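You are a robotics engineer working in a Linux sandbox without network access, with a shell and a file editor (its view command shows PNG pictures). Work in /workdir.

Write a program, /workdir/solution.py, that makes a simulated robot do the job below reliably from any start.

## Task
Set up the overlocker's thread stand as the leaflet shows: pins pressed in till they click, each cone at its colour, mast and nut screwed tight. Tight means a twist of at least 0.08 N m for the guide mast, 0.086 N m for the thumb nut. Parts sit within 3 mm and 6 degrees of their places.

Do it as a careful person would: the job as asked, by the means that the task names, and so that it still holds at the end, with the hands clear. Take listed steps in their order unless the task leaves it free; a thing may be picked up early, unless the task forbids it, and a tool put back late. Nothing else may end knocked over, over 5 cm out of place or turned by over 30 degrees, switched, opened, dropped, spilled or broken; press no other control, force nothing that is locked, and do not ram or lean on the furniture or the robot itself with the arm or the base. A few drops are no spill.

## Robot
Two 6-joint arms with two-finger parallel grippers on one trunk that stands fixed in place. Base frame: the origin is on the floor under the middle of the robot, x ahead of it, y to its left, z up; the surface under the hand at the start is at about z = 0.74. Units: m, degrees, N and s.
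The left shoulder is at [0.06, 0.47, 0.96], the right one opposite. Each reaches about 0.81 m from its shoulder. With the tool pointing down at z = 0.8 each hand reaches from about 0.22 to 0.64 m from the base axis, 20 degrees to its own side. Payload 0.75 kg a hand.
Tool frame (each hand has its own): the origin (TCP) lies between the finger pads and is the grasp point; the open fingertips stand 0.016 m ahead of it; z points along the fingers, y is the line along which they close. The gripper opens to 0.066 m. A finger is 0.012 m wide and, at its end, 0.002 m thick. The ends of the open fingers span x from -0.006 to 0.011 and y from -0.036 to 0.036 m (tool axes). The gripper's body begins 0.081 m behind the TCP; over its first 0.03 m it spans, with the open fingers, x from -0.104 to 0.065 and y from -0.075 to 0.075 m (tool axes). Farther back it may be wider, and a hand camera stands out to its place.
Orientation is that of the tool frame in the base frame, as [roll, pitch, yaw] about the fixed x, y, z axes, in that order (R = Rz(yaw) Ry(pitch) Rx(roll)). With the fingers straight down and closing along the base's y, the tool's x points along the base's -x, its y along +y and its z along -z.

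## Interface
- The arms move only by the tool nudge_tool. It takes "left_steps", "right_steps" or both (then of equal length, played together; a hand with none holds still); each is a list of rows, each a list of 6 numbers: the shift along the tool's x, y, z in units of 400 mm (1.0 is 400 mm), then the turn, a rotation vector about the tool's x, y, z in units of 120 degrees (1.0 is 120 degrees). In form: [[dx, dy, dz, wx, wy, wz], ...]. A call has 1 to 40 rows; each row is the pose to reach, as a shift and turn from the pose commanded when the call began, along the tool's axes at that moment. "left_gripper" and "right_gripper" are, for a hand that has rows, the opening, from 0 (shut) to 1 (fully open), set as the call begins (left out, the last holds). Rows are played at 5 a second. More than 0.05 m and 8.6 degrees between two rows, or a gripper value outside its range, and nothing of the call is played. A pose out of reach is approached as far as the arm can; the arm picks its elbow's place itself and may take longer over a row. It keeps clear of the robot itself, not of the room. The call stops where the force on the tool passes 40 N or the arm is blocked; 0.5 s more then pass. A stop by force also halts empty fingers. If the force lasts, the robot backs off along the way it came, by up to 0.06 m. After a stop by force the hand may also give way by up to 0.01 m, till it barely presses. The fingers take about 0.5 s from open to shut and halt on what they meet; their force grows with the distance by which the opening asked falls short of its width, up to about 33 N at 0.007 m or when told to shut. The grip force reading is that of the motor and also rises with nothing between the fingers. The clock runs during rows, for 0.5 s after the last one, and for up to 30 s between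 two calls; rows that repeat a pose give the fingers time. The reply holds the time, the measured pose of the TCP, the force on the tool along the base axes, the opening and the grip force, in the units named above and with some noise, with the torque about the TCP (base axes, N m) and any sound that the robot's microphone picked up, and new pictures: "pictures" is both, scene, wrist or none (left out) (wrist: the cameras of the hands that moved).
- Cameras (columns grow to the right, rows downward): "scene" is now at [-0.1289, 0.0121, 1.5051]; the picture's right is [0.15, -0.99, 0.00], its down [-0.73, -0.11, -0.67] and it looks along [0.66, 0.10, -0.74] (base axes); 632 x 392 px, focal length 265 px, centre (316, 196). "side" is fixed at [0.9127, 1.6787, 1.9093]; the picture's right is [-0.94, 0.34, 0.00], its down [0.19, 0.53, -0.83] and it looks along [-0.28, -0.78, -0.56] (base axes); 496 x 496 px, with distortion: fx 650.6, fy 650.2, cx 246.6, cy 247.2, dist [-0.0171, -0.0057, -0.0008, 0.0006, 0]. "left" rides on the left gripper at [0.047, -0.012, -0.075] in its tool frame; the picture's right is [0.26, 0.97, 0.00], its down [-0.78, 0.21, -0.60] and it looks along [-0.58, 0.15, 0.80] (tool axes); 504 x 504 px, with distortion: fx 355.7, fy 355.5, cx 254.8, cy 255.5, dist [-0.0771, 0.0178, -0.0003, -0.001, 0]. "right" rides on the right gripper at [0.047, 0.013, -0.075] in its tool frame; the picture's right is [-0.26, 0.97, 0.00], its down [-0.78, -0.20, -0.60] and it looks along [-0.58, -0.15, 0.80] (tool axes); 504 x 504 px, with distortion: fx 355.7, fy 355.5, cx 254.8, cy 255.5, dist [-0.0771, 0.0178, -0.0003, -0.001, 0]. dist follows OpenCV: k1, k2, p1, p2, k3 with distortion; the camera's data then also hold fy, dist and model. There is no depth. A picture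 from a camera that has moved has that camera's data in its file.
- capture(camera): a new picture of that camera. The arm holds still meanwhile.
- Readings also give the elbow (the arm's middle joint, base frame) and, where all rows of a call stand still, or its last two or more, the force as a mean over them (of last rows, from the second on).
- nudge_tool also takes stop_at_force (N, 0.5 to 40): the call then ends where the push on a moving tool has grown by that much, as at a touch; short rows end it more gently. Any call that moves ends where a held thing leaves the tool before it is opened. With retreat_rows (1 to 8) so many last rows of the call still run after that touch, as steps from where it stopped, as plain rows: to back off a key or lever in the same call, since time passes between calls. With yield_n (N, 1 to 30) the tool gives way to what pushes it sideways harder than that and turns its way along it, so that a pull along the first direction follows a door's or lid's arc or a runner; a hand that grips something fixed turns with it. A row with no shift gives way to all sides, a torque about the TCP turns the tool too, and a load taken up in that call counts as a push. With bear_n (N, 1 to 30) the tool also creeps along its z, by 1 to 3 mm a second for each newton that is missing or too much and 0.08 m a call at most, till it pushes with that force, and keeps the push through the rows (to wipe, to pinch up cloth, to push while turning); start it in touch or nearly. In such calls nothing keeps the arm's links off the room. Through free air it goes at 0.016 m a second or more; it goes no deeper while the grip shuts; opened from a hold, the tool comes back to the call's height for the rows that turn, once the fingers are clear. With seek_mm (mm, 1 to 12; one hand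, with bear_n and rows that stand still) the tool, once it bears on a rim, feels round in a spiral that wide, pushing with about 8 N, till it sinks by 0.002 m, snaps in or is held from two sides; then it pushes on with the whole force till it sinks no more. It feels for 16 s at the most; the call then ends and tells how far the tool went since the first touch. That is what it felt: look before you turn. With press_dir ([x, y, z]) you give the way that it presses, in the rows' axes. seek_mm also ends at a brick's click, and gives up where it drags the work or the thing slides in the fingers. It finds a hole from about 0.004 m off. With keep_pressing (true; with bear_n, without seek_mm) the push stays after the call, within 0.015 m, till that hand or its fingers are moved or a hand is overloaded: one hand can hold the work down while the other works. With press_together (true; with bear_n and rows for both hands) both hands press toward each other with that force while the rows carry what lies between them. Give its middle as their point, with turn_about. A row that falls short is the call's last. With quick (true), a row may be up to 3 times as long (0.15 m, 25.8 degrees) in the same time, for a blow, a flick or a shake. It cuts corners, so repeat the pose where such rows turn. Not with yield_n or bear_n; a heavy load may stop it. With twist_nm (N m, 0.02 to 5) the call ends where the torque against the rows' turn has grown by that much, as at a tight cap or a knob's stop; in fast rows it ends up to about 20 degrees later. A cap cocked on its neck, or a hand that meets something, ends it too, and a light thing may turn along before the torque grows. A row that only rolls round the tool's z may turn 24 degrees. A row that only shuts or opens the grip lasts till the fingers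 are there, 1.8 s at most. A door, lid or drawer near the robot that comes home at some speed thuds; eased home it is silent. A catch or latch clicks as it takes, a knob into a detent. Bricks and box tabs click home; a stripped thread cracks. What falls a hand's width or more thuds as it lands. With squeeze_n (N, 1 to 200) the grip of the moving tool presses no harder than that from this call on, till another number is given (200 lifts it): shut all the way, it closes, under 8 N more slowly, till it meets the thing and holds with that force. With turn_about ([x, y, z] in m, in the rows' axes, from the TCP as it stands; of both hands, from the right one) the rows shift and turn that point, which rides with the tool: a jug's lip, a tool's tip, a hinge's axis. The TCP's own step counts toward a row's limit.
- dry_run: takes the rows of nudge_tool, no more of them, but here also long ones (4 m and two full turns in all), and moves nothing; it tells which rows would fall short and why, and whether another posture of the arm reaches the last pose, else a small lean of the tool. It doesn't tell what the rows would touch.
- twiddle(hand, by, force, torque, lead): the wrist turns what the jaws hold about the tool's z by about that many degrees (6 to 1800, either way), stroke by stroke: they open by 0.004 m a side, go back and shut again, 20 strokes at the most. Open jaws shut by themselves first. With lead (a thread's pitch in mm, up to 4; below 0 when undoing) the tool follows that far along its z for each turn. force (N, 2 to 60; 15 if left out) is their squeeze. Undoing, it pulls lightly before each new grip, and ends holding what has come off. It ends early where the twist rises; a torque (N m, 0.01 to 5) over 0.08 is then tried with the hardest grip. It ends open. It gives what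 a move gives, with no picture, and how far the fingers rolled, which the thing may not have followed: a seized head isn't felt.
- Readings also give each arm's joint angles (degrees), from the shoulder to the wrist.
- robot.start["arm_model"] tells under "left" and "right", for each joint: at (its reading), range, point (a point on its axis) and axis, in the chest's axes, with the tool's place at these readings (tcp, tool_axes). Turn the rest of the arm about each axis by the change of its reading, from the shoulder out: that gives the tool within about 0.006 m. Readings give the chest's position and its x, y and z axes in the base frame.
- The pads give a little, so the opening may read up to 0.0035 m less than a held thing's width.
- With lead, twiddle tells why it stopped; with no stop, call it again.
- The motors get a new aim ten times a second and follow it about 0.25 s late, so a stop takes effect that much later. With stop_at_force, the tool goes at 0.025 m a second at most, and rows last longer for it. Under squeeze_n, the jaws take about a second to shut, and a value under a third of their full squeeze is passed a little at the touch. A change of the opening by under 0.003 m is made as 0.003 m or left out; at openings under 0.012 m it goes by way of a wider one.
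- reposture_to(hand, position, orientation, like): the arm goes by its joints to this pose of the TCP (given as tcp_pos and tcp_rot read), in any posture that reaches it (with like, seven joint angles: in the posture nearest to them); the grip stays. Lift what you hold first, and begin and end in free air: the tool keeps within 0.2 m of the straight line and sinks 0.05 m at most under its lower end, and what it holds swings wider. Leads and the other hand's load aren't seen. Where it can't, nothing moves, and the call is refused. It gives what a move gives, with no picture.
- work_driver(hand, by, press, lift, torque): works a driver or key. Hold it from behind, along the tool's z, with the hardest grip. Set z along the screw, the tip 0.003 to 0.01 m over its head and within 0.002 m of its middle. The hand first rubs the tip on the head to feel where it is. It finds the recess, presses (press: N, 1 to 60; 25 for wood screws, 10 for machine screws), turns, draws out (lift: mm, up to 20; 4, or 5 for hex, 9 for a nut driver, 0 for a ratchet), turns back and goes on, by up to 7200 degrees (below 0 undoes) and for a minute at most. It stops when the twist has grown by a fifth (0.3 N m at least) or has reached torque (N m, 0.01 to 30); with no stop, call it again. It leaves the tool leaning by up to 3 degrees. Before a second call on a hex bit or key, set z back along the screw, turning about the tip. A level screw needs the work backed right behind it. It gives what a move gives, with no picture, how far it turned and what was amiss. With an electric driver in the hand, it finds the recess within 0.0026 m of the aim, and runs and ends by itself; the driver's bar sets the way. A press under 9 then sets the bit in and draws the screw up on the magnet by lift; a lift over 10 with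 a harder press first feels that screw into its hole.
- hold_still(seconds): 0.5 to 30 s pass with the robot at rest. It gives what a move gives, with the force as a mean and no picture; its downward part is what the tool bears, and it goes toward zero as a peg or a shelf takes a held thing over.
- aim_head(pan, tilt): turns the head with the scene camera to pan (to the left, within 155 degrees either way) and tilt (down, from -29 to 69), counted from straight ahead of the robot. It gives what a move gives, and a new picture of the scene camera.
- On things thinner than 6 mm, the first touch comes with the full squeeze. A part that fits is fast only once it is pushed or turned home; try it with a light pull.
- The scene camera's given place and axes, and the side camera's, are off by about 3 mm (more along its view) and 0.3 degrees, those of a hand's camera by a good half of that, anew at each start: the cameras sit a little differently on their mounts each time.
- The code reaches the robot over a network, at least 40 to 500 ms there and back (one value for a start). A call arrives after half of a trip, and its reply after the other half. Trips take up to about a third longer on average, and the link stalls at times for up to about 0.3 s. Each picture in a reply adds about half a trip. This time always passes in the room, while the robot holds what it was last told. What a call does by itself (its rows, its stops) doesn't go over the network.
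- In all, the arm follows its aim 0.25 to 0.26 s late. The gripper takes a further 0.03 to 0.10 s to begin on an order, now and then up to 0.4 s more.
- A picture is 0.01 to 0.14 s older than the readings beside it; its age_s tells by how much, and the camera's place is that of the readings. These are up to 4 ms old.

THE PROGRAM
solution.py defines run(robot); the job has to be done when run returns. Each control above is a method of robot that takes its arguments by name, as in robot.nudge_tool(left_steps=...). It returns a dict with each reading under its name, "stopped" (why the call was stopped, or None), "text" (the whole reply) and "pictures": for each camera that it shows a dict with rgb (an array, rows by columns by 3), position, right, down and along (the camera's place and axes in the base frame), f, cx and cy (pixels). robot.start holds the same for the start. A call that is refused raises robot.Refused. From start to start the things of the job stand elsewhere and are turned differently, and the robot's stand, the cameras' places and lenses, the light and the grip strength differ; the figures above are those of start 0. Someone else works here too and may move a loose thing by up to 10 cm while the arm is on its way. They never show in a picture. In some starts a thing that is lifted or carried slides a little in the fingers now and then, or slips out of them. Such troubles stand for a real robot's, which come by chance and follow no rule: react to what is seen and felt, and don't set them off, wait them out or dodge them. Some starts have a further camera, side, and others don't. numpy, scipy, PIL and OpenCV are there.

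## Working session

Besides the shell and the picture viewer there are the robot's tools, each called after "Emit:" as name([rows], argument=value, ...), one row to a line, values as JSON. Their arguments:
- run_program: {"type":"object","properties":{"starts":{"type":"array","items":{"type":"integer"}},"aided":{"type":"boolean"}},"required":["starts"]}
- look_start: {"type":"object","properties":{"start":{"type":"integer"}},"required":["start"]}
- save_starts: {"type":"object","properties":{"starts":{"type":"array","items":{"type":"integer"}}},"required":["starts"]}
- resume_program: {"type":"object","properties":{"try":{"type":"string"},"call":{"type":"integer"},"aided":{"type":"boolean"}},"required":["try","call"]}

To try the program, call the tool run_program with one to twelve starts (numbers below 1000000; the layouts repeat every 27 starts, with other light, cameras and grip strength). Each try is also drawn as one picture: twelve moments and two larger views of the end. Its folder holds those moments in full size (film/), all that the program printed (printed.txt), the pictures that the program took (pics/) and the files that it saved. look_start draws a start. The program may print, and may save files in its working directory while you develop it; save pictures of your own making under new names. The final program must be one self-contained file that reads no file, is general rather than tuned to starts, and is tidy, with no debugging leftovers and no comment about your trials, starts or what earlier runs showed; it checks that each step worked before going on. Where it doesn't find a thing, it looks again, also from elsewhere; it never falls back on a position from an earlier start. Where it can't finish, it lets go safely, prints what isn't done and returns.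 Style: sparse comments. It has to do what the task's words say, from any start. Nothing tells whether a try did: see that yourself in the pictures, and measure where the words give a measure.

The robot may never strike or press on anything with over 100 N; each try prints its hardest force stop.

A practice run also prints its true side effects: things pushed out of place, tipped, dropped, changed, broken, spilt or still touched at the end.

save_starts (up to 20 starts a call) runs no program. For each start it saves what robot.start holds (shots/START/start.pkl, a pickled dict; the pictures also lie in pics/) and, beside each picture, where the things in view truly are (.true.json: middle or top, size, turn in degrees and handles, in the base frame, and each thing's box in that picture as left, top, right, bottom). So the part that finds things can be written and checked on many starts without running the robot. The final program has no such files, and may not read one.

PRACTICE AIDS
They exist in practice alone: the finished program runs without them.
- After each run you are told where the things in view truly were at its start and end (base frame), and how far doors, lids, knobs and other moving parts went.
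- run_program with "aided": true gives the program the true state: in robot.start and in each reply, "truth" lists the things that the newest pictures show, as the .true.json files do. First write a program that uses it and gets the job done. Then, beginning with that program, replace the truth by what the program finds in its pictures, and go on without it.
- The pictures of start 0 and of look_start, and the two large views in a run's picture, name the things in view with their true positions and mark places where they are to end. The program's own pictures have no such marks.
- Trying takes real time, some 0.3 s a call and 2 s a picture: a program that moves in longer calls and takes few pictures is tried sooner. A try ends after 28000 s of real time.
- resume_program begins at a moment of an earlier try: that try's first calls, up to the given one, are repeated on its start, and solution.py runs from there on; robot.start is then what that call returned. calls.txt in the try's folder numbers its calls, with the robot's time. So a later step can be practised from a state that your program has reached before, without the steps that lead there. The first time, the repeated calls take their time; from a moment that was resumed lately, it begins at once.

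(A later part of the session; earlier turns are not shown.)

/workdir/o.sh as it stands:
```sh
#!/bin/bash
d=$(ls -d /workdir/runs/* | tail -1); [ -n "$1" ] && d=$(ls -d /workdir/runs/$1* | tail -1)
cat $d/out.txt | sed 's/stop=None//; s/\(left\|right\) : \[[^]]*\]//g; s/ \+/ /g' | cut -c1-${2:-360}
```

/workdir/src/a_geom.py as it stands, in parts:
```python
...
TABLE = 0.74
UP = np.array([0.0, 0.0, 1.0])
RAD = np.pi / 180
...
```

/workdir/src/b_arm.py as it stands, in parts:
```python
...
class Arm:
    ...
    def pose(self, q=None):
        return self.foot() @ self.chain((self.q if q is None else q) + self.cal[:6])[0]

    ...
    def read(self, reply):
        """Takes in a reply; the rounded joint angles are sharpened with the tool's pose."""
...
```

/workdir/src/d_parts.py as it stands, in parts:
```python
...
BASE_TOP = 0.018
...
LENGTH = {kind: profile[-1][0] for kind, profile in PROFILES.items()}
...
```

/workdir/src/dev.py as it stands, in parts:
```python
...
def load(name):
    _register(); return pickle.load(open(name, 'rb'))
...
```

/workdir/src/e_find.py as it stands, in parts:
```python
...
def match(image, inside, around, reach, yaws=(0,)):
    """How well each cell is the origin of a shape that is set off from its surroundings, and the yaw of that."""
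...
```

```bash
cd /workdir && cat src/j_job.py src/dev.py tools/j1.py build.sh
```

```text
# ---------------------------------------------------------------- the job

# Height of the grip, width there, opening, squeeze and twist for screwing. The mast must be the tighter one.
SCREWS = {"mast": (0.1975, 0.021, 0.036, 60, 0.15), "nut": (0.015, 0.03, 0.046, 13, 0.12)}
# How much the guide's droop lessens while the nut comes down on it by one turn.
DROOP_PER_TURN = 2.6 * RAD
# The guide's turn against the base: what is set before the nut takes it along, and what may be left.
LEAD, ASKEW = 1.2 * RAD, 4.2 * RAD


class Job(Handler):
    checked = False

    def shift_base(self):
        """Clears the way and pulls the base to where the arms can work on it from above."""
        for _ in range(6):
            poses, in_way = self.plan_shift()
            note("shift", round(remoteness(self.base.pose, self.arms), 1), poses and round(remoteness(poses[-1], self.arms), 1), [str(p) for p in in_way], self.reply["clock"])  #D
            if not poses or remoteness(self.base.pose, self.arms) < remoteness(poses[-1], self.arms) + 1.5:
                break
            lane = np.min([off_base(pose, GRID) for pose in poses], 0) < 0.012
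            for part in in_way:
                seat = SEATS[part.kind][COLOURS.index(part.colour) if part.colour else 0]
                self.set_aside(part, *self.plan_aside(part, poses[-1] @ seat, lane))
            self.drag(poses[-1](STUD))
            self.find_base()
        self.base.fast = True

    def fetch(self, kind):
        """Picks up a part for the open seat that is hardest to serve. Returns the arm that holds it."""
        options = []
        for slot, seat in enumerate(SEATS[kind]):
            if slot not in self.seated(kind):
                parts = self.loose(kind, COLOURS[slot] if kind == "cone" else None)
                if not parts:
                    raise Trouble(f"a {kind} is not to be seen")
                options.append(min([(*self.choose(part, self.base.pose @ seat), part, slot, parts) for part in parts], key=first))
        cost, arm, grip, part, slot, parts = max(options, key=first)
        note("fetch", kind, slot, [round(float(cost), 1)], self.reply["clock"])  #D
        if cost > 5 and (kind not in RODS or cost == np.inf):
            target = self.base.pose @ SEATS[kind][slot]
            handy = min(parts, key=lambda p: self.choose(p, None)[0] + 10 * norm(p.pose.p - target.p))
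            plan = self.plan_aside(handy, target)
            if plan[0] + 3 < cost:
                self.set_aside(part := handy, *plan)
                cost, arm, grip = self.choose(part, target)
                note("fetch", kind, slot, [round(float(cost), 1)], self.reply["clock"])  #D
        if cost == np.inf:
            raise Trouble(f"no {kind} can be taken to its place")
        self.pick(arm, part, grip)
        part.slot = slot
        return arm

    def mount(self, kind):
        arm = next((arm for arm in self.arms if arm.held), None) or self.fetch(kind)
        part, slot = arm.held, arm.held.slot
        seat = SEATS[kind][slot]
        target, watcher = self.thread(arm, seat, self.seated("pin")[slot] if kind == "holder" else None)
        if kind == "pin":
            part.fast = self.press(arm, arm.hold(UP * HANDLING[kind].height), target.p, 21)
        elif kind not in SCREWS:
            self.lower(arm, target)
        self.release(arm, HANDLING[kind].opening)
        if not self.sitting(part.put(self.base, slot), self.look_both(arm, watcher, kind)):
            part.seat, part.fast = None, False
            raise Trouble(f"the {part} has not stayed in its place")
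        note("  left", part, against(self, part, part.pose))  #D

    def press(self, arm, point, hole, limit):
        """Bears down harder and harder, with a point of the tool steered over the hole. Returns whether something clicked."""
        tool, snaps, lead = arm.pose(), self.snaps, np.zeros(3)
        for force in np.arange(3, 42, 2.5):
            lead[:2] = np.clip(lead[:2] + 0.7 * (hole - arm.pose()(point))[:2], -0.012, 0.012)
            q = arm.solve(tool.moved(lead), arm.q)
            if q is None or self.play({arm: [q - arm.lag(q, arm.way) + arm.give(q, -UP * force)] * 3}):
                break
            note("  press", force, (arm.pose()(point) - np.r_[hole[:2], tool(point)[2]]) * 1e3, lead[:2] * 1e3, arm.force)  #D
            if self.snaps > snaps or tool.p[2] - arm.pose().p[2] > 0.013 or arm.force[2] > limit:
                break
        self.relax(arm)
        return self.snaps > snaps

    def tamp(self, pin):
        """Presses a pin home from above with the fingertips, when it is too tight for the pads' friction."""
        top, options = pin.pose(UP * 0.09), []
        for arm in self.arms:
            space = self.space(arm, touch=[pin], alone=True)
            for skew, tilt in product(range(-90, 91, 15), range(0, 51, 5)):
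                tip = np.array([0.004 + min(tilt, 10) * 0.0003, 0, 0.0158])
                tool = Pose(top, tool_axes(arm.heading(top) + skew * RAD, tilt * RAD)) @ Pose(-tip)
                options.append((space.cost([tool, tool.moved(UP * 0.025)], 0.004) + (tilt / 15) ** 2, arm, tool, tip))
        cost, arm, tool, tip = min(options, key=first)
        note("tamp", round(cost, 1), arm.name, round(np.arccos(-tool.axis[2] * 0.9999) / RAD))  #D
        if cost == np.inf:
            raise Trouble("the pin is out of reach")
        self.go_home(self.other(arm))
        self.move(arm, tool.moved(UP * 0.025), 0.002)
        fit = self.sitting(pin, self.look_both(arm, self.post_watcher(arm, top - UP * 0.02, arm.camera().p)))
        if not fit:
            raise Trouble("the pin is not in its hole")
        seen = fit.pose(UP * 0.09)
        seen[:2] += 0.3 * (top - seen)[:2]
        self.line(arm, tool.moved(seen - top + UP * 0.012), 0.008)
        self.creep(arm, tip, seen + UP * 0.001, -UP)
        pin.fast = self.press(arm, tip, top, 31) or abs(arm.pose()(tip)[2] - top[2]) < 0.0012
        note("  tamped", (arm.pose()(tip) - top) * 1e3, pin.fast)  #D
        self.line(arm, arm.pose().moved(UP * 0.03))
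        if not pin.fast:
            raise Trouble("the pin has not clicked")

    def screw(self, part, angle):
        """Turns a part in strokes of the upright hand. It is fast once the twist has stopped two strokes running."""
        height, width, opening, squeeze, twist = SCREWS[part.kind]
        point = part.pose.p + UP * height
        arm = min(self.arms, key=lambda a: norm((point - a.shoulder)[:2]))
        tilt = np.clip((norm((point - arm.shoulder)[:2]) - 0.495) / WRIST, 0, 8 * RAD)
        tool = Pose(point, tool_axes(arm.heading(point), tilt)) @ Pose(-PAD * [0, 1, 1])
        pivot, stops, there = PAD * [0, 1, 1], 0, True
        self.go_home(self.other(arm))
        self.move(arm, tool.moved(UP * 0.022), OPEN, [part])
        while there and stops < 2 and (abs(angle) > RAD or stops):
            swing = 24 * RAD if stops else np.clip(angle / 2, -150 * RAD, 150 * RAD)
            self.roll(arm, -swing, 24 * RAD, **{arm.name + "_gripper": opening / OPEN})
            miss = arm.pose()(pivot) - point
            if norm(miss[:2]) > 0.002 or not -0.006 < miss[2] < 0.002:
                self.close_in(arm, tool @ Pose(R=rz(-swing)), pivot)
            self.grip(arm, 0, 7, squeeze_n=squeeze if swing > 0 else 200)
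            there = abs(arm.opening + 0.001 - width) < 0.004
            if there:
                stopped = self.roll(arm, swing, (4 if stops else 10) * RAD, **({"twist_nm": twist} if swing > 0 else {}))
                stops = stops + 1 if "torque grew" in self.reply["text"] else 0
                squeeze += 5 * (stopped and not stops)
                angle = max(angle - 2 * swing, 0)
            note("  stroke", round(swing / RAD), miss * 1e3, arm.opening, self.reply[arm.name + "_moment"][2], round(-arm.side * arm.q[5] / RAD), (arm.pose()(pivot) - point) * 1e3, stops)  #D
            self.grip(arm, opening, 2)
            stops and self.look(arm) and note("    ", against(self, part, part.pose), [(t["name"][-4:], t["yaw"], t["tilt"]) for t in self.robot.truth if t["name"] in ("guide mast", "thumb nut", "thread guide")])  #D
        part.fast = stops == 2
        self.line(arm, arm.pose().moved(UP * 0.02))
        self.grip(arm, OPEN, 1)
        if not there:
            raise Trouble(f"the {part} is not on its thread")

    def tighten(self, part):
        self.screw(part, 16 * np.pi)
        if not part.fast:
            raise Trouble(f"the {part} does not get tight")

    def sight_guide(self, guide):
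        """Looks how far the guide is turned against the base, and how far it droops."""
        points = guide.pose([[x, BAR, GUIDE_TOP] for x in (-0.03, 0, 0.03)])
        others = [p for p in self.parts if p.kind in ("guide", "nut", "mast")]
        for arm in sorted(self.arms, key=lambda arm: norm(arm.shoulder - guide.pose.p)):
            self.go_home(self.other(arm))
            if self.post(arm, points, None, OPEN, others, 55 * RAD, 0.24):
                fit = self.fit_guide(guide, [self.look(arm)])
                angle = wrap(fit.pose.yaw - self.base.pose.yaw)
                note("  askew", fit.count, round(fit.share, 2), round(angle / RAD, 1), fit.doubt[3:] / RAD, against(self, guide, fit.pose))  #D
                if fit.share > 0.5:
                    return angle, fit.pose.lean
        raise Trouble("the guide is not to be seen")

    def square(self, guide, nut):
        """The nut takes the guide along as it comes down on it, so the guide is set straight just before it is clamped."""
        for _ in range(12):
            askew, droop = self.sight_guide(guide)
            if droop > 2.2 * RAD:
                self.screw(nut, 2 * np.pi * (min(droop, DROOP.lean) / DROOP_PER_TURN - 0.5))
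            elif abs(askew) < ASKEW if nut.fast else abs(askew - LEAD) < 1.5 * RAD:
                guide.fast = True
                return
            elif nut.fast:
                self.screw(nut, -150 * RAD)
            else:
                self.swing_guide(guide)
        raise Trouble("the guide stays askew")

    def swing_guide(self, guide):
        """The fingers go astride the guide's bar and lead it over the cones."""
        target, options = self.base.pose @ SEATS["guide"][0] @ Pose(R=rz(LEAD)), []
        angle = wrap(target.yaw - guide.pose.yaw)
        poses = [guide.pose.moved(0, UP * a) for a in np.linspace(0, np.clip(angle, -0.8, 0.8), 4)]
        for arm in self.arms:
            space = self.space(arm, touch=[guide], alone=True)
            for x, heading, tilt in product((-0.09, -0.06, -0.03, 0.03, 0.06, 0.09), (0, np.pi), range(-30, 56, 10)):
                grip = Pose((x, BAR, 0.004), tool_axes(heading, tilt * RAD)) @ Pose(-PAD)
                tools = [pose @ grip @ Pose(-UP * back) for pose in poses[::3] for back in (APPROACH, 0)]
                options.append((space.cost(tools, 0.036) + (tilt / 40) ** 2 + 0.06 / abs(x), arm, grip))
        cost, arm, grip = min(options, key=first)
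        note("swing", round(cost, 1), arm.name, grip(PAD), round(np.arccos(-grip.axis[2] * 0.9999) / RAD))  #D
        if cost == np.inf:
            raise Trouble("the guide is out of reach")
        self.go_home(self.other(arm))
        self.move(arm, guide.pose @ grip @ Pose(-UP * APPROACH), 0.036)
        self.close_in(arm, guide.pose @ grip)
        self.grip(arm, 0.017, 3, squeeze_n=5)
        for pose in poses[1:]:
            self.line(arm, pose @ grip, 0.004, learn=False)
        for _ in range(6):
            miss = (pose @ grip)(PAD) - arm.pose()(PAD)
            note("    lead", miss * 1e3, round(miss @ pose.R[:, 1] * 1e3, 1), arm.force, arm.opening)  #D
            if abs(miss @ pose.R[:, 1]) < 0.0007:
                break
            self.shift(arm, 0.8 * miss)
        guide.seat, guide.pose = self.base.pose.inv() @ pose, pose
        self.relax(arm)
        self.release(arm, 0.036)

    def inspect(self):
        """A last look at the whole stand. What is amiss becomes an open step again."""
        guide = self.seated("guide")[0]
        guide.fast = self.checked = abs(self.sight_guide(guide)[0]) < ASKEW
        if not guide.fast:
            raise Trouble("the guide is askew")

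    def roll(self, arm, angle, step, **options):
        """Rolls the hand about its own axis to an angle of the last joint."""
        by = angle + arm.side * arm.q[5]
        n = int(abs(by) / step) + 1
        return self.send({arm: [arm.aim @ Pose(R=rz(by * min(k / n, 1))) for k in range(1, n + 2)]}, **options)

    def next_step(self):
        """What is to be done next, as words and as a call; None when all is done."""
        if self.clear is None:
            return "find the parts", self.first_look
        for mast in self.loose("mast"):
            if mast.lying and len(self.free_arms()) == 2:
                return "stand the mast up", partial(self.stand_up, mast)
        if not self.base.fast:
            return "bring the base into reach", self.shift_base
        for kind, seats in SEATS.items():
            seated = self.seated(kind)
            for part in seated.values():
                if kind == "pin" and not part.fast:
                    return f"press pin {len(seated)} home", partial(self.tamp, part)
            if len(seated) < len(seats):
                return f"put {kind} {len(seated) + 1} of {len(seats)} in its place", partial(self.mount, kind)
            if kind == "nut" and not self.seated("guide")[0].fast:
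                return "set the guide straight", partial(self.square, self.seated("guide")[0], seated[0])
            if kind in SCREWS and not seated[0].fast:
                return f"screw the {kind} tight", partial(self.tighten, seated[0])
        return None if self.checked else ("check the stand", self.inspect)

    def recover(self):
        """Gets the hands free and finds everything anew."""
        for arm in self.arms:
            if arm.held and (arm.held.kind not in RODS or arm.held.fallen):
                self.put_away(arm)
        if self.clear is not None:
            self.look_round()

    def leave(self):
        """Sets down what is still held, and takes the hands away."""
        for action in [partial(self.put_away, arm) for arm in self.arms if arm.held] + [self.rise] * 2:
            try:
                action()
            except (Trouble, self.robot.Refused) as trouble:
                print(f"On leaving: {trouble}.")


def run(robot):
    job, failures, upset = Job(robot), Counter(), False
    while step := job.next_step():
        words, action = step
        try:
            (job.recover if upset else action)()
            upset = False
        except (Trouble, robot.Refused) as trouble:
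            print(f"Trying to {words}: {trouble}.")
            for arm in job.arms:
                arm.failed.append(arm.pose())
            upset = True
            failures[words] += 1
            if failures[words] > 7:
                print(f"Not done: {words}, and all that follows.")
                break
    job.leave()
import pickle, os, time, traceback
np.set_printoptions(suppress=True, linewidth=200, precision=2)
class Rec:
    def __init__(s, robot):
        s._r = robot; s.start = robot.start; s.Refused = robot.Refused; s.n = 0; s.truth = []; s.tbase = None
    def __getattr__(s, name):
        f = getattr(s._r, name)
        def g(**kw):
            r = f(**kw); s.n += 1
            if r.get('truth') and r.get('pictures'):
                s.truth = r['truth']
                for t in r['truth']:
                    if t['name'] == 'stand base': s.tbase = t
            if heard(r): say('    HEARD', s.n, heard(r))
            return r
        return g
_out = open('out.txt', 'w')
def say(*a): print(*a, file=_out, flush=True)
note = say
def truth_of(reply, name): return [t for t in reply['truth'] if t['name'] == name]
import sys, types
def _register():
    m = sys.modules.get('sol') or types.ModuleType('sol'); sys.modules['sol'] = m
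    for k, v in list(globals().items()):
        if isinstance(v, (type, types.FunctionType)) and v.__module__ in (__name__, 'sol'):
            v.__module__ = 'sol'; setattr(m, k, v)
def dump(obj, name):
    _register(); pickle.dump(obj, open(name, 'wb'))
def load(name):
    _register(); return pickle.load(open(name, 'rb'))
View.__getstate__ = lambda s: dict(s.__dict__, maps={})
Hands.__getstate__ = lambda s: dict(s.__dict__, robot=None)
def tr(robot, *names):
    out = {}
    for cam in ('scene', 'side'):
        try: r = robot.capture(camera=cam)
        except Exception: continue
        for t in r['truth']:
            if not names or t['name'] in names: out[(t['name'], tuple(t['centre']))] = (t['name'], t['centre'], t['yaw'], t['tilt'])
        if len(names) == 1 and out: break
    return list(out.values())
def brief(r, n):
    return f"t={r['clock']} F={r[n+'_contact_force']} M={r[n+'_moment']} op={r[n+'_opening']} gf={r[n+'_grasp_force']} stop={r['stopped']} " + ' | '.join(l for l in r['text'].split('\n') if not l.startswith(('left_', 'right_', 'clock', 'chest', 'head')))
def run(robot):
    robot = Rec(robot)
    try: main(robot)
    except Exception: say(traceback.format_exc()); print('EXC')
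NAME = {'pin': 'spool pin', 'mast': 'guide mast', 'holder': 'cone holder', 'cone': 'overlock cone', 'nut': 'thumb nut', 'guide': 'thread guide', 'base': 'stand base'}
def heard(r):
    return ' | '.join(l for l in r['text'].split('\n') if l and 'joints allow' not in l and 'stops so far' not in l and not l.startswith(('left_', 'right_', 'left : [', 'right : [', 'clock', 'chest', 'head', 'taken', 'pictures')))
def against(job, part, pose):
    """truth minus mine: centre xy, foot z, true tilt"""
    rb = job.robot
    if not rb.tbase: return ''
    G = job.base.pose @ flat(*rb.tbase['centre'][:2], rb.tbase['yaw'] * RAD).inv()
    c = pose([0, -0.027, 0.006]) if part.kind == 'guide' else pose(UP * PROFILES[part.kind][-1][0] / 2)
    T = [t for t in rb.truth if t['name'] == NAME[part.kind]]
    if not T: return 'T:none'
    t = min(T, key=lambda t: norm(G(t['centre']) - c))
    d = (G(t['centre']) - c) * 1e3
    return 'T:%.1f,%.1f,z%.1f,tilt%s/%.1f' % (d[0], d[1], d[2], t['tilt'], pose.lean / RAD) + (' yaw%.0f' % (wrap((t['yaw'] - rb.tbase['yaw']) * RAD) / RAD) if part.kind == 'guide' else '')
_kept = [0]
def keep(job, tag, part, views, fit):
    _kept[0] += 1
    dump((tag, copy(part), views, fit), 'k%03d.pkl' % _kept[0]); say('    kept', _kept[0])
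def checkpoint(job, name):
    job.calls = job.robot.n
    open('ck_%s.txt' % name, 'w').write(str(job.reply['clock'])); dump(job, 'ck_%s.pkl' % name); say('CHECKPOINT', name, job.robot.n, job.reply['clock'])
def restore(robot, path):
    job = load('/workdir/runs/' + path); job.robot = robot; robot.n = job.calls
    return job
Hands.__getstate__ = lambda s: dict(s.__dict__, robot=None, reply={k: v for k, v in s.reply.items() if k != 'pictures'})
Arm.drift = None
Arm.failed = ()
Part.fast = Part.snug = False
Hands.snaps = 0
def resume(robot):
    import glob
    for f in sorted(glob.glob('/workdir/runs/*/ck_*.pkl'), reverse=True):
        t = f[:-4] + '.txt'
        if os.path.exists(t) and not -0.2 < robot.start['clock'] - float(open(t).read()) < 1.6: continue
        J = load(f)
        if -0.2 < robot.start['clock'] - J.reply['clock'] < 1.6 and norm(np.array(J.reply['left_tcp_pos']) - robot.start.get('left_tcp_pos', J.reply['left_tcp_pos'])) < 0.002:
            for p in J.seated('guide').values():
                if not J.seated('nut'): p.seat = SEATS['guide'][0] @ DROOP
            for a in J.arms: a.failed = list(a.failed)
            if not hasattr(J, 'rack'): J.rack = np.array([p.pose.p for p in load(os.path.dirname(f) + '/ck_look.pkl').parts if p.kind in RODS])
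            J.set_base(J.base.pose); say('RESUMED', f); J.robot = robot; robot.n = J.calls
            return J
    raise RuntimeError('no checkpoint at %s' % robot.start['clock'])
def judge(J):
    rb = J.robot; T = {}
    for cam in ('left', 'right', 'scene', 'side'):
        try: r = rb.capture(camera=cam)
        except Exception: continue
        for t in r.get('truth', []): T[(t['name'], tuple(t['centre']))] = t
    b = rb.tbase
    if not b: return
    B = flat(*b['centre'][:2], b['yaw'] * RAD).inv(); out = []
    for t in sorted(T.values(), key=lambda t: t['name']):
        if t['name'] == 'stand base': continue
        kind = [k for k, v in NAME.items() if v == t['name']]
        if not kind: continue
        kind = kind[0]; c = B(t['centre']); mid = [0, -0.027, 0.006] if kind == 'guide' else UP * PROFILES[kind][-1][0] / 2
        d = min((c - s(mid) for s in SEATS[kind]), key=norm) * 1e3
        out.append('%s%.0f,%.0f,%.0f/%d' % (kind[0], *d, t['tilt']) + ('y%.0f' % (wrap((t['yaw'] - b['yaw']) * RAD) / RAD) if kind == 'guide' else ''))
    say('JUDGE', ' '.join(out))
def loop(J, upset=False, limit=4, until=None):
    failures = Counter()
    while step := J.next_step():
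        try:
            if upset: say('RECOVER'); J.recover(); upset = False; checkpoint(J, 'rec%d' % J.robot.n); continue
            if until and until(step[0]): return
            say('STEP', step[0]); step[1](); w = step[0].split()
            checkpoint(J, 'look' if w[0] == 'find' else 'shift' if w[0] == 'bring' else w[2] + 'T' if w[0] == 'screw' else 'tamp' + w[2] if w[0] == 'press' else w[0] if w[0] in ('set', 'check') else 'up%d' % J.robot.n if w[0] == 'stand' else w[1] + w[2])
        except (Trouble, J.robot.Refused) as t:
            say('TROUBLE', step[0], ':', t, '@', '/'.join(f.name for f in traceback.extract_tb(t.__traceback__)[1:]), J.robot.n); upset = True; failures[step[0]] += 1
            for arm in J.arms: arm.failed.append(arm.pose())
            if failures[step[0]] > limit: say('GIVEUP'); break
    else: say('DONE', J.reply['clock'])
def main(robot):
    J = Job(robot) if not robot.start['clock'] > 1 else resume(robot)
    loop(J); judge(J); J.leave()
#!/bin/bash
# no args: final (lines ending in #D stripped); args: dev build with experiment files
cd /workdir
if [ -z "$1" ]; then cat src/[a-z]_*.py | grep -v '#D$' > solution.py; else cat src/[a-z]_*.py src/dev.py "$@" > solution.py; fi
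python3 -m py_compile solution.py && rm -rf __pycache__
```

```bash
cd /workdir && cat tools/off.py tools/kv.py oo.sh st.sh; ls runs | tail -12; grep -h "  held " runs/047_start*/out.txt | wc -l; sed -n 1,80p runs/047_start29/out.txt | grep -v creep | cut -c1-200
```

```text
"""offline: from off import * gives the program's names"""
import glob,os,sys,pickle
sys.path.insert(0,'/workdir/tools')
os.makedirs('/tmp/off',exist_ok=True); _c=os.getcwd(); os.chdir('/tmp/off')
for _f in sorted(glob.glob('/workdir/src/[a-z]_*.py'))+['/workdir/src/dev.py']:
    exec(compile(open(_f).read(),_f,'exec'))
os.chdir(_c); _out=sys.stdout
from mont import mont
from tab import truth
def use(*fs):
    for f in fs: exec(compile(open(f).read(),f,'exec'),globals())
    return globals()
class Replay:
    class Refused(Exception): pass
    def __init__(s,run): s.L=pickle.load(open(f'/workdir/runs/{run}/log.pkl','rb')); s.start=s.L[0]['reply']; s.n=0
    def __getattr__(s,name):
        def g(**kw):
            s.n+=1; assert s.L[s.n]['call']==name,(s.n,name,s.L[s.n]['call']); return s.L[s.n]['reply']
        return g
def grid(v,o,ex,ey,nx,ny,res,major=0.01):
    """rectified view on a plane with a grid; centre at o"""
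    gx,gy=np.meshgrid(np.arange(-nx,nx)*res,-np.arange(-ny,ny)*res)
    u=v.project(np.array(o)+gx[...,None]*ex+gy[...,None]*ey).astype(np.float32)
    im=cv2.remap(v.rgb[:,:,::-1],u[...,0],u[...,1],cv2.INTER_CUBIC)
    m=int(round(major/res))
    im[ny%m::m,::4]=(255,160,0); im[::4,nx%m::m]=(255,160,0); im[ny,::2]=(0,255,0); im[::2,nx]=(0,255,0)
    return im
def overlay(v,model,pose,scale=2,im=None,col=(255,0,255)):
    if im is None: im=cv2.resize(v.rgb[:,:,::-1],None,fx=scale,fy=scale,interpolation=cv2.INTER_CUBIC)
    for kind,e in [model(pose.inv()(v.pose.p))]:
        for u in v.project(pose(e[:,:3])): cv2.circle(im,tuple(np.round((u+.5)*scale-.5).astype(int).tolist()),1,col,-1)
    return im
def gam(im,g=.55): return (255*(im/255.)**g).astype(np.uint8)
def elev(v,p,nx,ny,res,major=.01):
    d=unit(np.r_[(np.array(p)-v.pose.p)[:2],0]); return grid(v,p,cross(d,UP),UP,nx,ny,res,major)
"""kv.py run k [k..] : kept views with the fitted model, cropped"""
import sys; sys.path.insert(0,'/workdir/tools')
from off import *
ims=[]; S=int(os.environ.get('S',150)); Z_=int(os.environ.get('Z',3))
for k in sys.argv[2:]:
    tag,part,views,fit=load(glob.glob(f'/workdir/runs/{sys.argv[1]}*/k{int(k):03d}.pkl')[0])
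    pose=fit.pose if fit else part.pose
    for v in views:
        c=v.project(pose([0,0,float(os.environ.get('H',0.02))])).round().astype(int); c=np.clip(c,S//2,504-S//2)
        raw=cv2.resize(v.rgb[:,:,::-1],None,fx=Z_,fy=Z_,interpolation=cv2.INTER_CUBIC); im=overlay(v,part.model,pose,Z_,raw.copy())
        for i in ((raw,im) if os.environ.get('RAW') else (im,)):
            ims.append(i[(c[1]-S//2)*Z_:(c[1]+S//2)*Z_,(c[0]-S//2)*Z_:(c[0]+S//2)*Z_][::-1,::-1])
mont(ims,int(os.environ.get('N',4)),'/workdir/v/a.png',1)
#!/bin/bash
# oo.sh run [width] [extra grep-out] : out.txt without creep lines
/workdir/o.sh $1 600 | sed 's/stops so far: [0-9]*\(, the hardest at [0-9]* N\)\?\( | \)\?//; s/; the commanded pose is now the measured one//; s/ (the readings are from after the stop)//' | grep -v "creep\|kept\|HEARD [0-9]* *\$${3:+\|$3}" | sed 's/np.float64//g; s/array//g' | cut -c1-${2:-200}
#!/bin/bash
# st.sh run : one block per start: troubles, verdict
for d in /workdir/runs/$1*; do echo "== $(basename $d) $(grep -c '^CHECKPOINT' $d/out.txt 2>/dev/null) ck; last: $(grep '^CHECKPOINT' $d/out.txt | tail -1)"; sed "s/stops so far: [0-9]*\(, the hardest at [0-9]* N\)\?\( | \)\?//; s/; the commanded.*//" $d/out.txt | grep -v "HEARD [0-9]* *$" | grep -h "^TROUBLE\|^GIVEUP\|^DONE\|^JUDGE\|Error\|^Refused\|HEARD" | grep -v "heard: snap$" | sed 's/ | stops so far.*//' | awk '!(/HEARD/ && /twist|torque/)' | cut -c1-${2:-230} | head -${3:-14}; done
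044_start2
045_start21
046_start21
047_start27
047_start29
047_start30
047_start35
047_start36
047_start38
047_start40
047_start42
047_start44
470
STEP find the parts
sight lrlrlllr (array([542.88, 114.65, 740.  ]), np.float64(0.9145289896274557))
sight lrlrlllrlrlrlrlr (array([542.54, 115.34, 740.  ]), np.float64(0.9317074068737474))
stock [('mast', [652.0, 250.0, 746.0], 0), ('pin', [632.0, 376.0, 746.0], 0), ('pin', [625.0, 416.0, 746.0], 1), ('pin', [638.0, 336.0, 746.0], 1), ('pin', [646.0, 297.0, 746.0], 1), ('holder', [299.0
CHECKPOINT look 32 59.1
STEP bring the base into reach
shift 35.8 0.0 ['holder'] 59.1
aside holder 0.0 left [0.54 0.6  0.74]
pick holder left tilt 15 (54, np.float64(0.82), array([ 0.38, -0.73, -0.09]), 'T:-0.2,1.0,z0.1,tilt0/0.0') None
    kept 1
  gripped 0.0375 15.9 [ 0.25  0.34 -1.19]
  held 40 0.83 [-0.09 -0.16  0.63] [ 0.3  -1.07 -0.  ] T:0.3,-0.4,z-1.7,tilt0/1.0
    kept 2
drag 1.7 left [-0.12 -0.02 -0.  ] 10
  base 72 0.97 [-0.35 -0.17  0.06  0.03  0.02  2.  ]
    haul 0 -1 2.7 [27.  -0.1  2.1] 0.0053
    haul 9 -1 2.7 [30.3 -4.1 -0.8] 0.0053
    haul 18 -2 2.6 [29.3 -3.7  0.5] 0.0053
    haul 28 -2 2.5 [29.1 -4.2 -1.1] 0.0053
    haul 38 -1 2.4 [28.4 -4.3 -1.1] 0.0053
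    haul 46 -1 2.3 [27.7 -3.8  0. ] 0.0053
    haul 55 -1 2.2 [26.  -3.4 -1.3] 0.0056
    haul 63 -1 2.1 [27.4 -4.3 -1.1] 0.0056
    haul 71 0 2.1 [26.2 -3.6 -0.4] 0.0056
    haul 80 0 2.1 [24.7 -1.5 -0.9] 0.0053
    haul 89 -1 2.1 [27.4 -2.3 -0.1] 0.0053
    haul 100 -1 2.0 [25.8 -2.8 -0.5] 0.0053
    haul 108 -1 1.9 [26.3 -1.6  0.4] 0.0053
    haul 117 -1 1.9 [26.2 -3.8 -2.5] 0.0053
  base found 943 1.0 [2.3  0.48 3.58]
shift 0.2 [] [] 206.0
CHECKPOINT shift 93 206.0
STEP put mast 1 of 1 in its place
fetch mast 0 [0.7] 206.0
pick mast left tilt 35 (137, np.float64(0.72), array([-1.01,  0.31,  0.09]), 'T:1.2,-0.7,z0.2,tilt0/0.5') None
    kept 3
  gripped 0.0118 33.1 [ 0.77 -0.72  0.03]
    anchor left 104 0.95 [0.13 0.24 0.17]
    anchor right 152 0.97 [ 0.54 -0.24  0.09]
  held 118 0.68 [ 2.23 -2.17 -0.2 ] [-0.54 -0.91  0.01] T:0.1,1.2,z0.8,tilt1/0.7
    kept 4
    anchor left 111 0.97 [0.5  0.25 0.37]
    anchor right 153 0.95 [ 0.48  0.19 -0.  ]
    anchor right 97 0.97 [-0.01  0.15  0.02]
  held 183 0.72 [ 0.69 -1.61  2.45] [-0.16 -0.11  0.01] T:-0.4,1.7,z-2.2,tilt0/0.3
    kept 5
```

```bash
cd /workdir && cat > tools/held.py <<'E'
"""collect held records: (file, kind, truth pose centre, index within thread)"""
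import sys,re; sys.path.insert(0,'/workdir/tools')
from off import *
def records(pattern, kinds=('pin',)):
    out=[]
    for d in sorted(glob.glob('/workdir/runs/'+pattern)):
        L=open(d+'/out.txt').read().split('\n')
        for i,l in enumerate(L):
            m=re.match(r'  held \d.*T:([-\d.]+),([-\d.]+),z([-\d.]+),tilt(\d+)',l)
            if m and L[i+1].startswith('    kept'):
                f=d+'/k%03d.pkl'%int(L[i+1].split()[1])
                if not os.path.exists(f): continue
                tag,part,views,fit=load(f)
                if part.kind in kinds:
                    c=fit.pose(UP*LENGTH[part.kind]/2)+np.array([float(x) for x in m.groups()[:3]])*1e-3
                    out.append((f[14:],part,views,fit,c,int(m.group(4))))
    return out
if __name__=='__main__':
    R=records('047_*',(sys.argv[1],))
    for f,part,views,fit,c,t in R:
        mid=UP*LENGTH[part.kind]/2
        print(f,len(views),'prior',(c-part.pose(mid))*1e3,'fit',(c-fit.pose(mid))*1e3,'z %.0f'%((c[2]-mid[2]-TABLE-BASE_TOP)*1e3),t,round(fit.pose.lean/RAD,1),fit.count,round(fit.share,2))
E
python3 tools/held.py pin | cut -c5-150 | awk 'NR%1==0' | head -150
```

```text
start27/k009.pkl 2 prior [-0.31 -0.77  0.15] fit [0.2 0.1 0.5] z 24 1 1.0 68 0.99
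start27/k010.pkl 2 prior [ 0.54 -0.38 -0.24] fit [ 0.7 -0.5  0.1] z 11 1 0.5 66 0.96
start27/k013.pkl 2 prior [ 0.16 -1.1  -0.48] fit [ 0.2 -0.2  0. ] z 24 1 1.1 65 0.94
start27/k014.pkl 2 prior [ 0.15 -0.2   0.25] fit [ 0.1 -0.6  0.2] z 11 0 0.3 58 0.84
start27/k017.pkl 2 prior [ 0.82 -0.66 -0.14] fit [ 0.2 -0.4  0.5] z 26 2 2.2 67 0.97
start27/k018.pkl 2 prior [-0.63 -0.59 -0.1 ] fit [-0.4 -0.5 -0.4] z 13 1 1.2 67 0.97
start27/k021.pkl 2 prior [-0.06 -1.37 -0.93] fit [-0.6 -0.1 -0.6] z 24 1 0.6 63 0.93
start27/k022.pkl 2 prior [-0.21  0.07  0.42] fit [ 0.  -0.3  0.4] z 15 1 1.1 63 0.93
start27/k023.pkl 2 prior [-0.4  -0.17 -0.07] fit [-1.   0.2 -0.5] z 20 2 1.3 65 0.96
start27/k024.pkl 3 prior [-0.76  0.02 -0.89] fit [-0.8  0.8  7.9] z 6 0 0.4 102 0.84
start29/k011.pkl 2 prior [-0.05 -1.18 -0.18] fit [-0.7 -0.5 -0.3] z 31 3 2.6 54 0.92
start29/k012.pkl 3 prior [-0.48 -0.07 -0.4 ] fit [-0.4  0.4  0.4] z 21 2 2.6 89 0.96
start29/k013.pkl 2 prior [-0.18 -0.32  0.6 ] fit [-0.2 -0.6  0.6] z 33 4 4.0 57 0.97
start29/k014.pkl 3 prior [-0.16  0.11  0.66] fit [0.1 0.  0.9] z 12 1 0.5 89 0.98
start29/k015.pkl 2 prior [ 0.07 -0.04  0.7 ] fit [-0.4  0.3  0.6] z 25 2 1.7 55 0.95
start29/k016.pkl 3 prior [-0.13  0.38  0.5 ] fit [ 0.1 -0.7  0.4] z 12 1 0.7 91 0.99
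start29/k017.pkl 2 prior [-0.05 -1.56  0.74] fit [-0.2 -0.7  0.4] z 23 1 0.6 54 0.92
start29/k018.pkl 3 prior [ 0.22  0.16 -0.1 ] fit [ 0.2 -0.7  0.8] z 12 1 1.1 90 0.97
start29/k019.pkl 2 prior [-1.15 -0.77  1.15] fit [-0.7 -0.2  0.3] z 20 1 0.8 56 0.93
start29/k020.pkl 3 prior [0.17 0.01 0.43] fit [-0.1  0.9 -0.4] z 10 0 0.5 89 0.93
start29/k021.pkl 2 prior [-0.45 -0.02 -0.12] fit [-0.4 -0.9  0.8] z 20 0 0.4 55 0.9
start29/k022.pkl 3 prior [-0.12 -0.31 -0.06] fit [-0.1  0.3 -0.7] z 9 1 0.7 90 0.95
start29/k023.pkl 2 prior [-0.48  0.28  0.4 ] fit [-0.2  0.   0.4] z 23 0 0.5 58 0.98
start29/k024.pkl 3 prior [-0.24  0.38 -0.55] fit [-0.2  0.   0.1] z 11 1 0.3 89 0.95
start29/k027.pkl 2 prior [ 0.67 -0.4   0.82] fit [-0.7  0.1  0.7] z 24 2 2.1 64 0.93
start29/k028.pkl 2 prior [-0.26 -0.13 -0.13] fit [-0.1 -0.3 -0.1] z 10 0 0.5 64 0.93
start29/k029.pkl 2 prior [ 0.19 -0.53  0.57] fit [-0.1 -0.4  0.4] z 24 1 0.9 64 0.91
start29/k030.pkl 3 prior [-0.59  0.21  0.12] fit [-0.4  1.2  8.1] z 6 0 0.2 79 0.66
start29/k039.pkl 2 prior [ 0.91  0.66 -0.21] fit [-0.1  0.4 -0.2] z 19 1 0.7 62 0.93
start29/k040.pkl 2 prior [-0.16  0.77  0.46] fit [-0.1  0.4  0.5] z 10 0 0.4 56 0.84
start29/k043.pkl 2 prior [ 0.11  0.08 -0.03] fit [-0.5  0.5  0.1] z 21 0 0.6 70 1.0
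start29/k044.pkl 2 prior [-0.55  0.5   0.11] fit [-0.5  0.2  8.5] z 10 0 0.7 65 0.84
start29/k053.pkl 2 prior [-0.94  0.01 -1.83] fit [-1.1  0.5 -1. ] z 7 179 0.7 52 0.8
start29/k054.pkl 2 prior [-0.36 -0.13 -0.7 ] fit [-0.2  0.1 -0.1] z -2 180 0.1 59 0.89
start29/k056.pkl 2 prior [ 0.3   1.83 -0.87] fit [-0.2  1.  -0.7] z 18 180 0.2 62 0.89
start29/k057.pkl 2 prior [ 0.02  0.48 -0.01] fit [-0.2  0.7  0.2] z 11 179 0.3 63 0.91
start29/k058.pkl 2 prior [-1.2   0.13  0.85] fit [-0.5  0.1 -0.1] z 24 179 1.0 64 0.91
start29/k059.pkl 3 prior [-0.55  0.26 -0.03] fit [-0.4  0.6  2.2] z 12 179 0.1 85 0.75
start29/k060.pkl 2 prior [-0.56  0.75  1.75] fit [-1.1  0.1 -0.3] z 23 178 0.4 62 0.77
start29/k061.pkl 3 prior [-0.22 -0.52 -0.73] fit [ 0.4 -0.5  7.9] z 6 179 2.2 89 0.71
start29/k068.pkl 2 prior [-0.7  -0.9  -1.33] fit [0.  0.1 0.6] z 22 179 1.1 53 0.84
start29/k069.pkl 2 prior [-0.81  0.05  0.05] fit [-0.8 -0.1 -0.1] z 11 180 0.4 70 0.92
start29/k082.pkl 2 prior [-1.75  5.27 -4.87] fit [-2.6  4.8  1.5] z 18 171 0.6 18 0.3
start29/k083.pkl 2 prior [-1.24  5.38 -5.1 ] fit [0.  8.2 0.5] z 5 171 7.0 53 0.63
start29/k084.pkl 2 prior [-0.33  8.93  0.25] fit [ 0.  12.8 -6.1] z 21 171 5.9 36 0.6
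start29/k085.pkl 2 prior [-0.34 13.51 -4.33] fit [-0.5 12.8 -6.5] z 17 177 1.0 33 0.56
start29/k086.pkl 2 prior [-0.01 11.84 -6.45] fit [0.5 8.9 0.3] z 4 178 1.7 44 0.52
start29/k087.pkl 2 prior [-0.01 10.62  0.15] fit [-1.3  7.2 -1.7] z 22 180 0.3 26 0.46
start29/k088.pkl 2 prior [-1.31  7.44 -1.81] fit [-0.3  9.  -6.2] z 6 180 0.3 54 0.64
start29/k089.pkl 2 prior [-0.84  9.44 -6.02] fit [-0.5 12.1 -8.8] z 15 179 2.0 35 0.61
start29/k090.pkl 2 prior [-0.1  12.93 -8.61] fit [-0.3  8.9 -5.9] z 0 178 2.3 51 0.59
start29/k091.pkl 2 prior [-1.04 13.07 -4.78] fit [-2.6  7.7 -3.2] z 19 172 8.0 31 0.54
start29/k092.pkl 2 prior [-2.67  7.23 -4.48] fit [-2.7  7.3 -7.8] z 18 180 0.4 31 0.53
start29/k093.pkl 2 prior [-2.42  7.24 -8.72] fit [-0.2  8.2 -4.3] z 1 180 0.2 51 0.6
start29/k094.pkl 2 prior [-0.14  8.25 -3.55] fit [ 0.   7.4 -3.3] z 17 180 1.9 39 0.66
start29/k095.pkl 2 prior [ 0.23  7.11 -3.47] fit [ 0.7  8.6 -5.4] z 8 178 2.1 54 0.64
start29/k096.pkl 2 prior [ 6.54  7.87 -6.09] fit [ 4.9  2.4 -3. ] z 0 180 1.9 36 0.69
start29/k097.pkl 2 prior [ 5.21  2.39 -3.03] fit [ 3.4  1.7 -3.7] z -5 178 0.7 32 0.62
start30/k051.pkl 2 prior [ 0.43  0.24 -0.37] fit [ 0.6 -0.1 -0.4] z 21 1 0.9 56 0.89
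start30/k052.pkl 2 prior [ 0.33  0.44 -0.2 ] fit [-0.2  1.   7. ] z 4 1 0.7 62 0.74
start30/k063.pkl 2 prior [0.45 0.41 0.43] fit [-0.1  0.4  0.4] z 24 0 0.4 62 0.94
start30/k064.pkl 2 prior [ 0.41  0.89 -0.21] fit [0.  1.4 8.2] z 6 1 0.5 66 0.79
start30/k075.pkl 2 prior [-0.88  0.07  0.05] fit [-0.2 -0.2  0.3] z 23 0 0.2 59 0.89
start30/k076.pkl 2 prior [ 0.42  0.41 -0.17] fit [ 1.5 -1.2 -0.2] z 10 0 0.2 70 0.8
start30/k077.pkl 2 prior [ 1.53 -1.48  0.38] fit [ 0.6 -0.1  0.3] z 24 1 0.9 59 0.86
start30/k078.pkl 2 prior [ 0.54  0.49 -0.21] fit [1.2 0.9 8. ] z 5 0 0.1 58 0.72
start30/k098.pkl 2 prior [-1.54  0.44 -2.14] fit [0.3 0.1 0.2] z 19 1 0.9 51 0.84
start30/k099.pkl 3 prior [ 0.06 -0.5   0.26] fit [0.2 0.  0.1] z 10 0 0.2 88 0.86
start30/k102.pkl 2 prior [ 0.23 -0.53  0.22] fit [ 0.6 -0.1  0.3] z 23 0 0.1 60 0.9
start30/k103.pkl 2 prior [ 0.39  0.18 -0.33] fit [0.7 1.7 5.2] z 4 1 0.7 66 0.78
start30/k131.pkl 2 prior [-0.16 -2.78 -2.93] fit [-0.2 -0.4 -0.1] z 21 179 1.0 56 0.85
start30/k132.pkl 2 prior [ 0.03 -0.97  0.67] fit [0.1 0.2 0.1] z 11 180 0.3 72 0.78
start30/k133.pkl 2 prior [-0.22 -0.13 -0.58] fit [-0.1 -2.1 -1.5] z 19 180 1.8 50 0.76
start30/k134.pkl 2 prior [ 0.92 -2.44 -0.9 ] fit [ 2.2 -0.7 -0.5] z 8 178 2.2 83 0.89
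start30/k135.pkl 2 prior [ 1.53 -1.02 -0.84] fit [ 0.1 -0.3 -0.3] z 20 176 3.7 56 0.86
start30/k136.pkl 2 prior [ 0.36 -0.32 -0.35] fit [ 0.4 -1.6 -2.7] z 7 180 0.2 72 0.77
start30/k137.pkl 2 prior [ 0.43 -2.49 -3.22] fit [ 0.4 -2.1 -1.7] z 20 180 1.7 50 0.77
start30/k138.pkl 2 prior [ 0.18 -1.6  -1.11] fit [ 0.1 -0.2 -1.2] z 8 178 1.8 73 0.79
start30/k139.pkl 2 prior [ 0.65 -1.78 -0.75] fit [ 0.4 -0.1  0.3] z 21 176 4.1 57 0.89
start30/k140.pkl 2 prior [ 0.34  0.16 -0.24] fit [0.3 0.1 0. ] z 23 180 0.2 56 0.86
start30/k141.pkl 2 prior [0.08 0.08 0.64] fit [ 0.1  0.6 -1.3] z 11 180 0.3 75 0.82
start30/k142.pkl 2 prior [ 0.17 -0.55 -1.67] fit [ 0.2 -2.  -1.4] z 19 179 1.7 54 0.83
start30/k143.pkl 2 prior [ 0.73 -1.2  -1.33] fit [ 2.3  0.2 -1. ] z 7 178 2.3 81 0.86
start30/k144.pkl 2 prior [ 1.84 -1.2  -0.71] fit [-0.1 -0.7  0.3] z 20 177 2.7 58 0.88
start30/k145.pkl 2 prior [ 0.27 -0.61 -0.11] fit [ 0.6 -1.6 -2. ] z 7 180 0.3 68 0.72
start30/k153.pkl 1 prior [-2.28 -1.16 -0.77] fit [-3.  -2.8  3.5] z 6 1 0.9 14 0.78
start30/k155.pkl 2 prior [0.28 1.94 0.12] fit [-1.   0.5  3.9] z 24 1 2.3 55 0.73
start30/k156.pkl 2 prior [-0.22 -0.25  3.18] fit [-0.1  0.  -0.4] z 14 2 1.7 68 0.96
start35/k021.pkl 2 prior [0.08 1.1  2.22] fit [-0.6  0.5  0.5] z 22 1 0.7 59 0.82
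start35/k022.pkl 2 prior [-0.39 -0.19  0.21] fit [-0.3  0.1 -0.1] z 10 1 0.5 61 0.86
start35/k025.pkl 2 prior [0.83 0.08 2.57] fit [0.5 0.7 0.6] z 22 1 1.0 68 0.97
start35/k026.pkl 2 prior [ 0.15 -0.07 -0.57] fit [ 0.2  0.1 -0.4] z 9 1 0.6 68 0.97
start35/k029.pkl 2 prior [-0.3   0.46  1.23] fit [-0.9 -0.1  0.7] z 26 1 0.9 68 0.99
start35/k030.pkl 2 prior [-0.56 -0.45  0.05] fit [-0.4 -0.3  0. ] z 11 0 0.5 67 0.99
start35/k033.pkl 2 prior [-0.21  0.5   0.64] fit [-1.1 -0.2 -0.2] z 18 1 0.6 63 0.89
start35/k034.pkl 2 prior [-0.99 -0.82  0.36] fit [-1.  -0.8  0.4] z 10 0 0.3 64 0.9
start36/k015.pkl 2 prior [ 0.13 -0.96  0.04] fit [-0.2 -1.5 -0.2] z 22 1 1.2 60 0.86
start36/k016.pkl 2 prior [ 0.31 -1.18 -0.15] fit [ 0.3 -1.8  0.4] z 11 1 0.7 58 0.83
start36/k019.pkl 2 prior [ 0.7  -1.29 -0.17] fit [ 0.  -0.3  0.1] z 25 1 1.3 68 0.97
start36/k020.pkl 2 prior [-0.25 -0.09  0.26] fit [-0.2 -0.5  0.2] z 17 1 1.2 66 0.94
start36/k021.pkl 2 prior [-0.09 -0.68  0.37] fit [-0.2 -0.5  0.3] z 23 3 2.5 68 0.97
start36/k022.pkl 3 prior [-0.13  0.12  0.29] fit [ 1.1 -1.   0.3] z 12 1 0.2 76 0.72
start36/k023.pkl 2 prior [ 0.39 -1.17  0.45] fit [-1.   0.1  0.3] z 22 1 2.3 60 0.86
start36/k024.pkl 3 prior [-1.23 -0.13  0.14] fit [-0.3  1.  -2.5] z 8 1 1.8 83 0.81
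start36/k025.pkl 2 prior [-2.09  1.6  -1.77] fit [ 0.  -0.6  0.7] z 21 2 1.9 60 0.85
start36/k026.pkl 3 prior [-0.32 -0.26 -0.02] fit [-0.1  1.6 -2.3] z 9 0 0.3 65 0.62
start36/k027.pkl 2 prior [ 0.15  1.8  -2.18] fit [-1.1  0.  -0.1] z 18 1 1.3 59 0.86
start36/k028.pkl 3 prior [-1.22  0.62  0.16] fit [-0.5  2.2 -2. ] z 8 2 1.5 85 0.82
start36/k029.pkl 2 prior [-0.61  1.22 -1.81] fit [ 0.4 -0.3  0.4] z 21 2 1.8 64 0.9
start36/k030.pkl 3 prior [-0.29 -0.04 -0.05] fit [-2.  -1.9  0.5] z 10 0 4.6 69 0.61
start36/k031.pkl 2 prior [-1.27 -1.43  1.14] fit [-0.6  0.3  1.4] z 23 1 0.7 57 0.83
start36/k032.pkl 3 prior [-0.48 -0.08  1.6 ] fit [ 0.1  1.  -1.8] z 9 1 1.0 92 0.87
start36/k033.pkl 2 prior [-1.94  1.67 -2.12] fit [ 0.4 -0.7  0.4] z 21 2 2.4 60 0.82
start36/k034.pkl 3 prior [-0.35 -0.35 -0.08] fit [0.2 1.4 8.9] z 7 0 4.8 56 0.5
start36/k045.pkl 2 prior [-2.17  0.18  8.73] fit [-0.3  0.2  0.2] z 15 6 4.3 57 0.84
start36/k046.pkl 2 prior [-0.32 -0.92  0.39] fit [-0.3 -1.   0.1] z -2 1 0.7 61 0.88
start36/k051.pkl 2 prior [ 0.08 -0.44  0.26] fit [-0.2 -1.   0.7] z 21 0 0.3 63 0.88
start36/k052.pkl 2 prior [-0.2   0.14  0.48] fit [-0.3 -0.1  0.5] z 9 0 0.2 67 0.93
start36/k055.pkl 2 prior [ 1.15 -0.4   0.43] fit [ 0.4 -0.2  0.4] z 24 0 0.2 65 0.92
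start36/k056.pkl 2 prior [-0.3   0.38  0.06] fit [-0.1  0.1  0.3] z 9 0 0.4 66 0.92
start36/k059.pkl 2 prior [ 0.31 -0.02 -0.27] fit [0.1 0.2 0.3] z 23 0 0.1 66 0.96
start36/k060.pkl 2 prior [ 0.67 -0.24  0.45] fit [ 0.6 -0.5  0.9] z 10 0 0.2 64 0.93
start38/k009.pkl 2 prior [ 0.49 -0.2  -1.02] fit [-0.1 -0.1 -0.6] z 29 2 1.9 62 0.93
start38/k010.pkl 2 prior [ 0.18 -0.51 -0.1 ] fit [ 0.  -0.3  0.3] z 19 2 1.9 66 0.93
start38/k011.pkl 2 prior [-0.02  0.06  0.32] fit [0.1 0.  0. ] z 31 4 3.6 66 0.93
start38/k012.pkl 3 prior [-0.1   0.13 -0.41] fit [ 0.6 -0.2 -0.3] z 16 1 1.0 88 0.84
start38/k013.pkl 2 prior [-0.13 -1.03  0.99] fit [-0.6 -0.7  0.8] z 26 1 1.1 63 0.94
start38/k014.pkl 3 prior [-0.25 -0.55 -0.04] fit [ 0.1 -0.9 -0.5] z 9 1 0.8 98 0.91
start38/k015.pkl 2 prior [-0.85 -0.55 -0.29] fit [-0.7  0.   0. ] z 24 1 1.5 62 0.84
start38/k016.pkl 2 prior [-0.17  0.54 -0.78] fit [-0.7 -0.3 -2.8] z 9 0 0.3 59 0.77
start38/k019.pkl 2 prior [ 1.54 -0.29  0.08] fit [0.7 0.4 0.1] z 25 1 1.1 71 0.99
start38/k020.pkl 2 prior [ 0.03  0.43 -0.36] fit [ 0.3  0.3 -0.4] z 11 1 0.8 70 0.97
start38/k023.pkl 2 prior [ 0.28 -0.37  0.07] fit [ 0.9  0.7 -1. ] z 24 1 0.7 64 0.89
start38/k024.pkl 2 prior [ 0.68  1.06 -1.05] fit [ 0.5  0.8 -1.8] z 11 0 0.5 50 0.68
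start38/k027.pkl 2 prior [0.82 0.31 0.21] fit [0.4 0.  0.5] z 25 1 1.1 69 0.95
start38/k028.pkl 2 prior [-0.07  0.22 -0.22] fit [ 0.1 -0.1 -0.4] z 13 1 0.8 68 0.93
start38/k029.pkl 2 prior [-0.25 -0.23  0.11] fit [ 0.  -0.1  0.4] z 23 1 1.0 68 0.94
start38/k030.pkl 3 prior [ 0.3  -0.58 -0.23] fit [ 0.   1.  -2.9] z 7 0 0.3 73 0.63
start38/k031.pkl 2 prior [ 0.3   1.13 -2.1 ] fit [-0.4 -0.6  0.1] z 20 1 1.7 68 0.84
start38/k032.pkl 3 prior [-0.66 -0.6  -0.33] fit [ 0.4 -0.7 -0.3] z 11 2 1.7 101 0.86
start38/k033.pkl 2 prior [ 0.12 -0.26  0.47] fit [0.3 0.5 0.9] z 22 1 1.1 67 0.92
start38/k034.pkl 3 prior [-0.31  0.15 -0.04] fit [0.1 0.5 2.3] z 11 0 0.2 97 0.83
start38/k035.pkl 2 prior [0.31 0.09 2.98] fit [-1.3 -1.2  0.6] z 25 1 2.6 68 0.85
start38/k036.pkl 3 prior [-1.06 -0.47  0.53] fit [0.4 0.  0.2] z 11 2 1.9 96 0.83
start38/k037.pkl 2 prior [-0.69 -0.37  0.16] fit [-0.2  0.3  0.2] z 21 1 0.9 65 0.89
start38/k038.pkl 3 prior [ 0.47  0.15 -0.17] fit [ 1.   0.3 -1. ] z 7 0 0.4 101 0.88
start38/k039.pkl 2 prior [ 0.22 -0.21 -0.97] fit [-0.4 -0.7 -0.3] z 21 1 2.5 68 0.85
start38/k040.pkl 3 prior [ 0.15 -0.47 -0.45] fit [ 0.   1.7 -3.3] z 8 2 2.0 97 0.84
start38/k041.pkl 2 prior [-1.4   1.41 -3.11] fit [-0.2 -0.2 -0.1] z 18 1 1.5 67 0.92
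start38/k042.pkl 3 prior [ 0.18  0.24 -0.36] fit [-0.2  1.6 -2.6] z 9 0 0.2 81 0.74
```

```bash
cd /workdir && RAW=1 S=90 Z=4 H=0.005 N=6 python3 tools/kv.py 047_start38 40 41 42 >/dev/null
```

```text
(no output)
```

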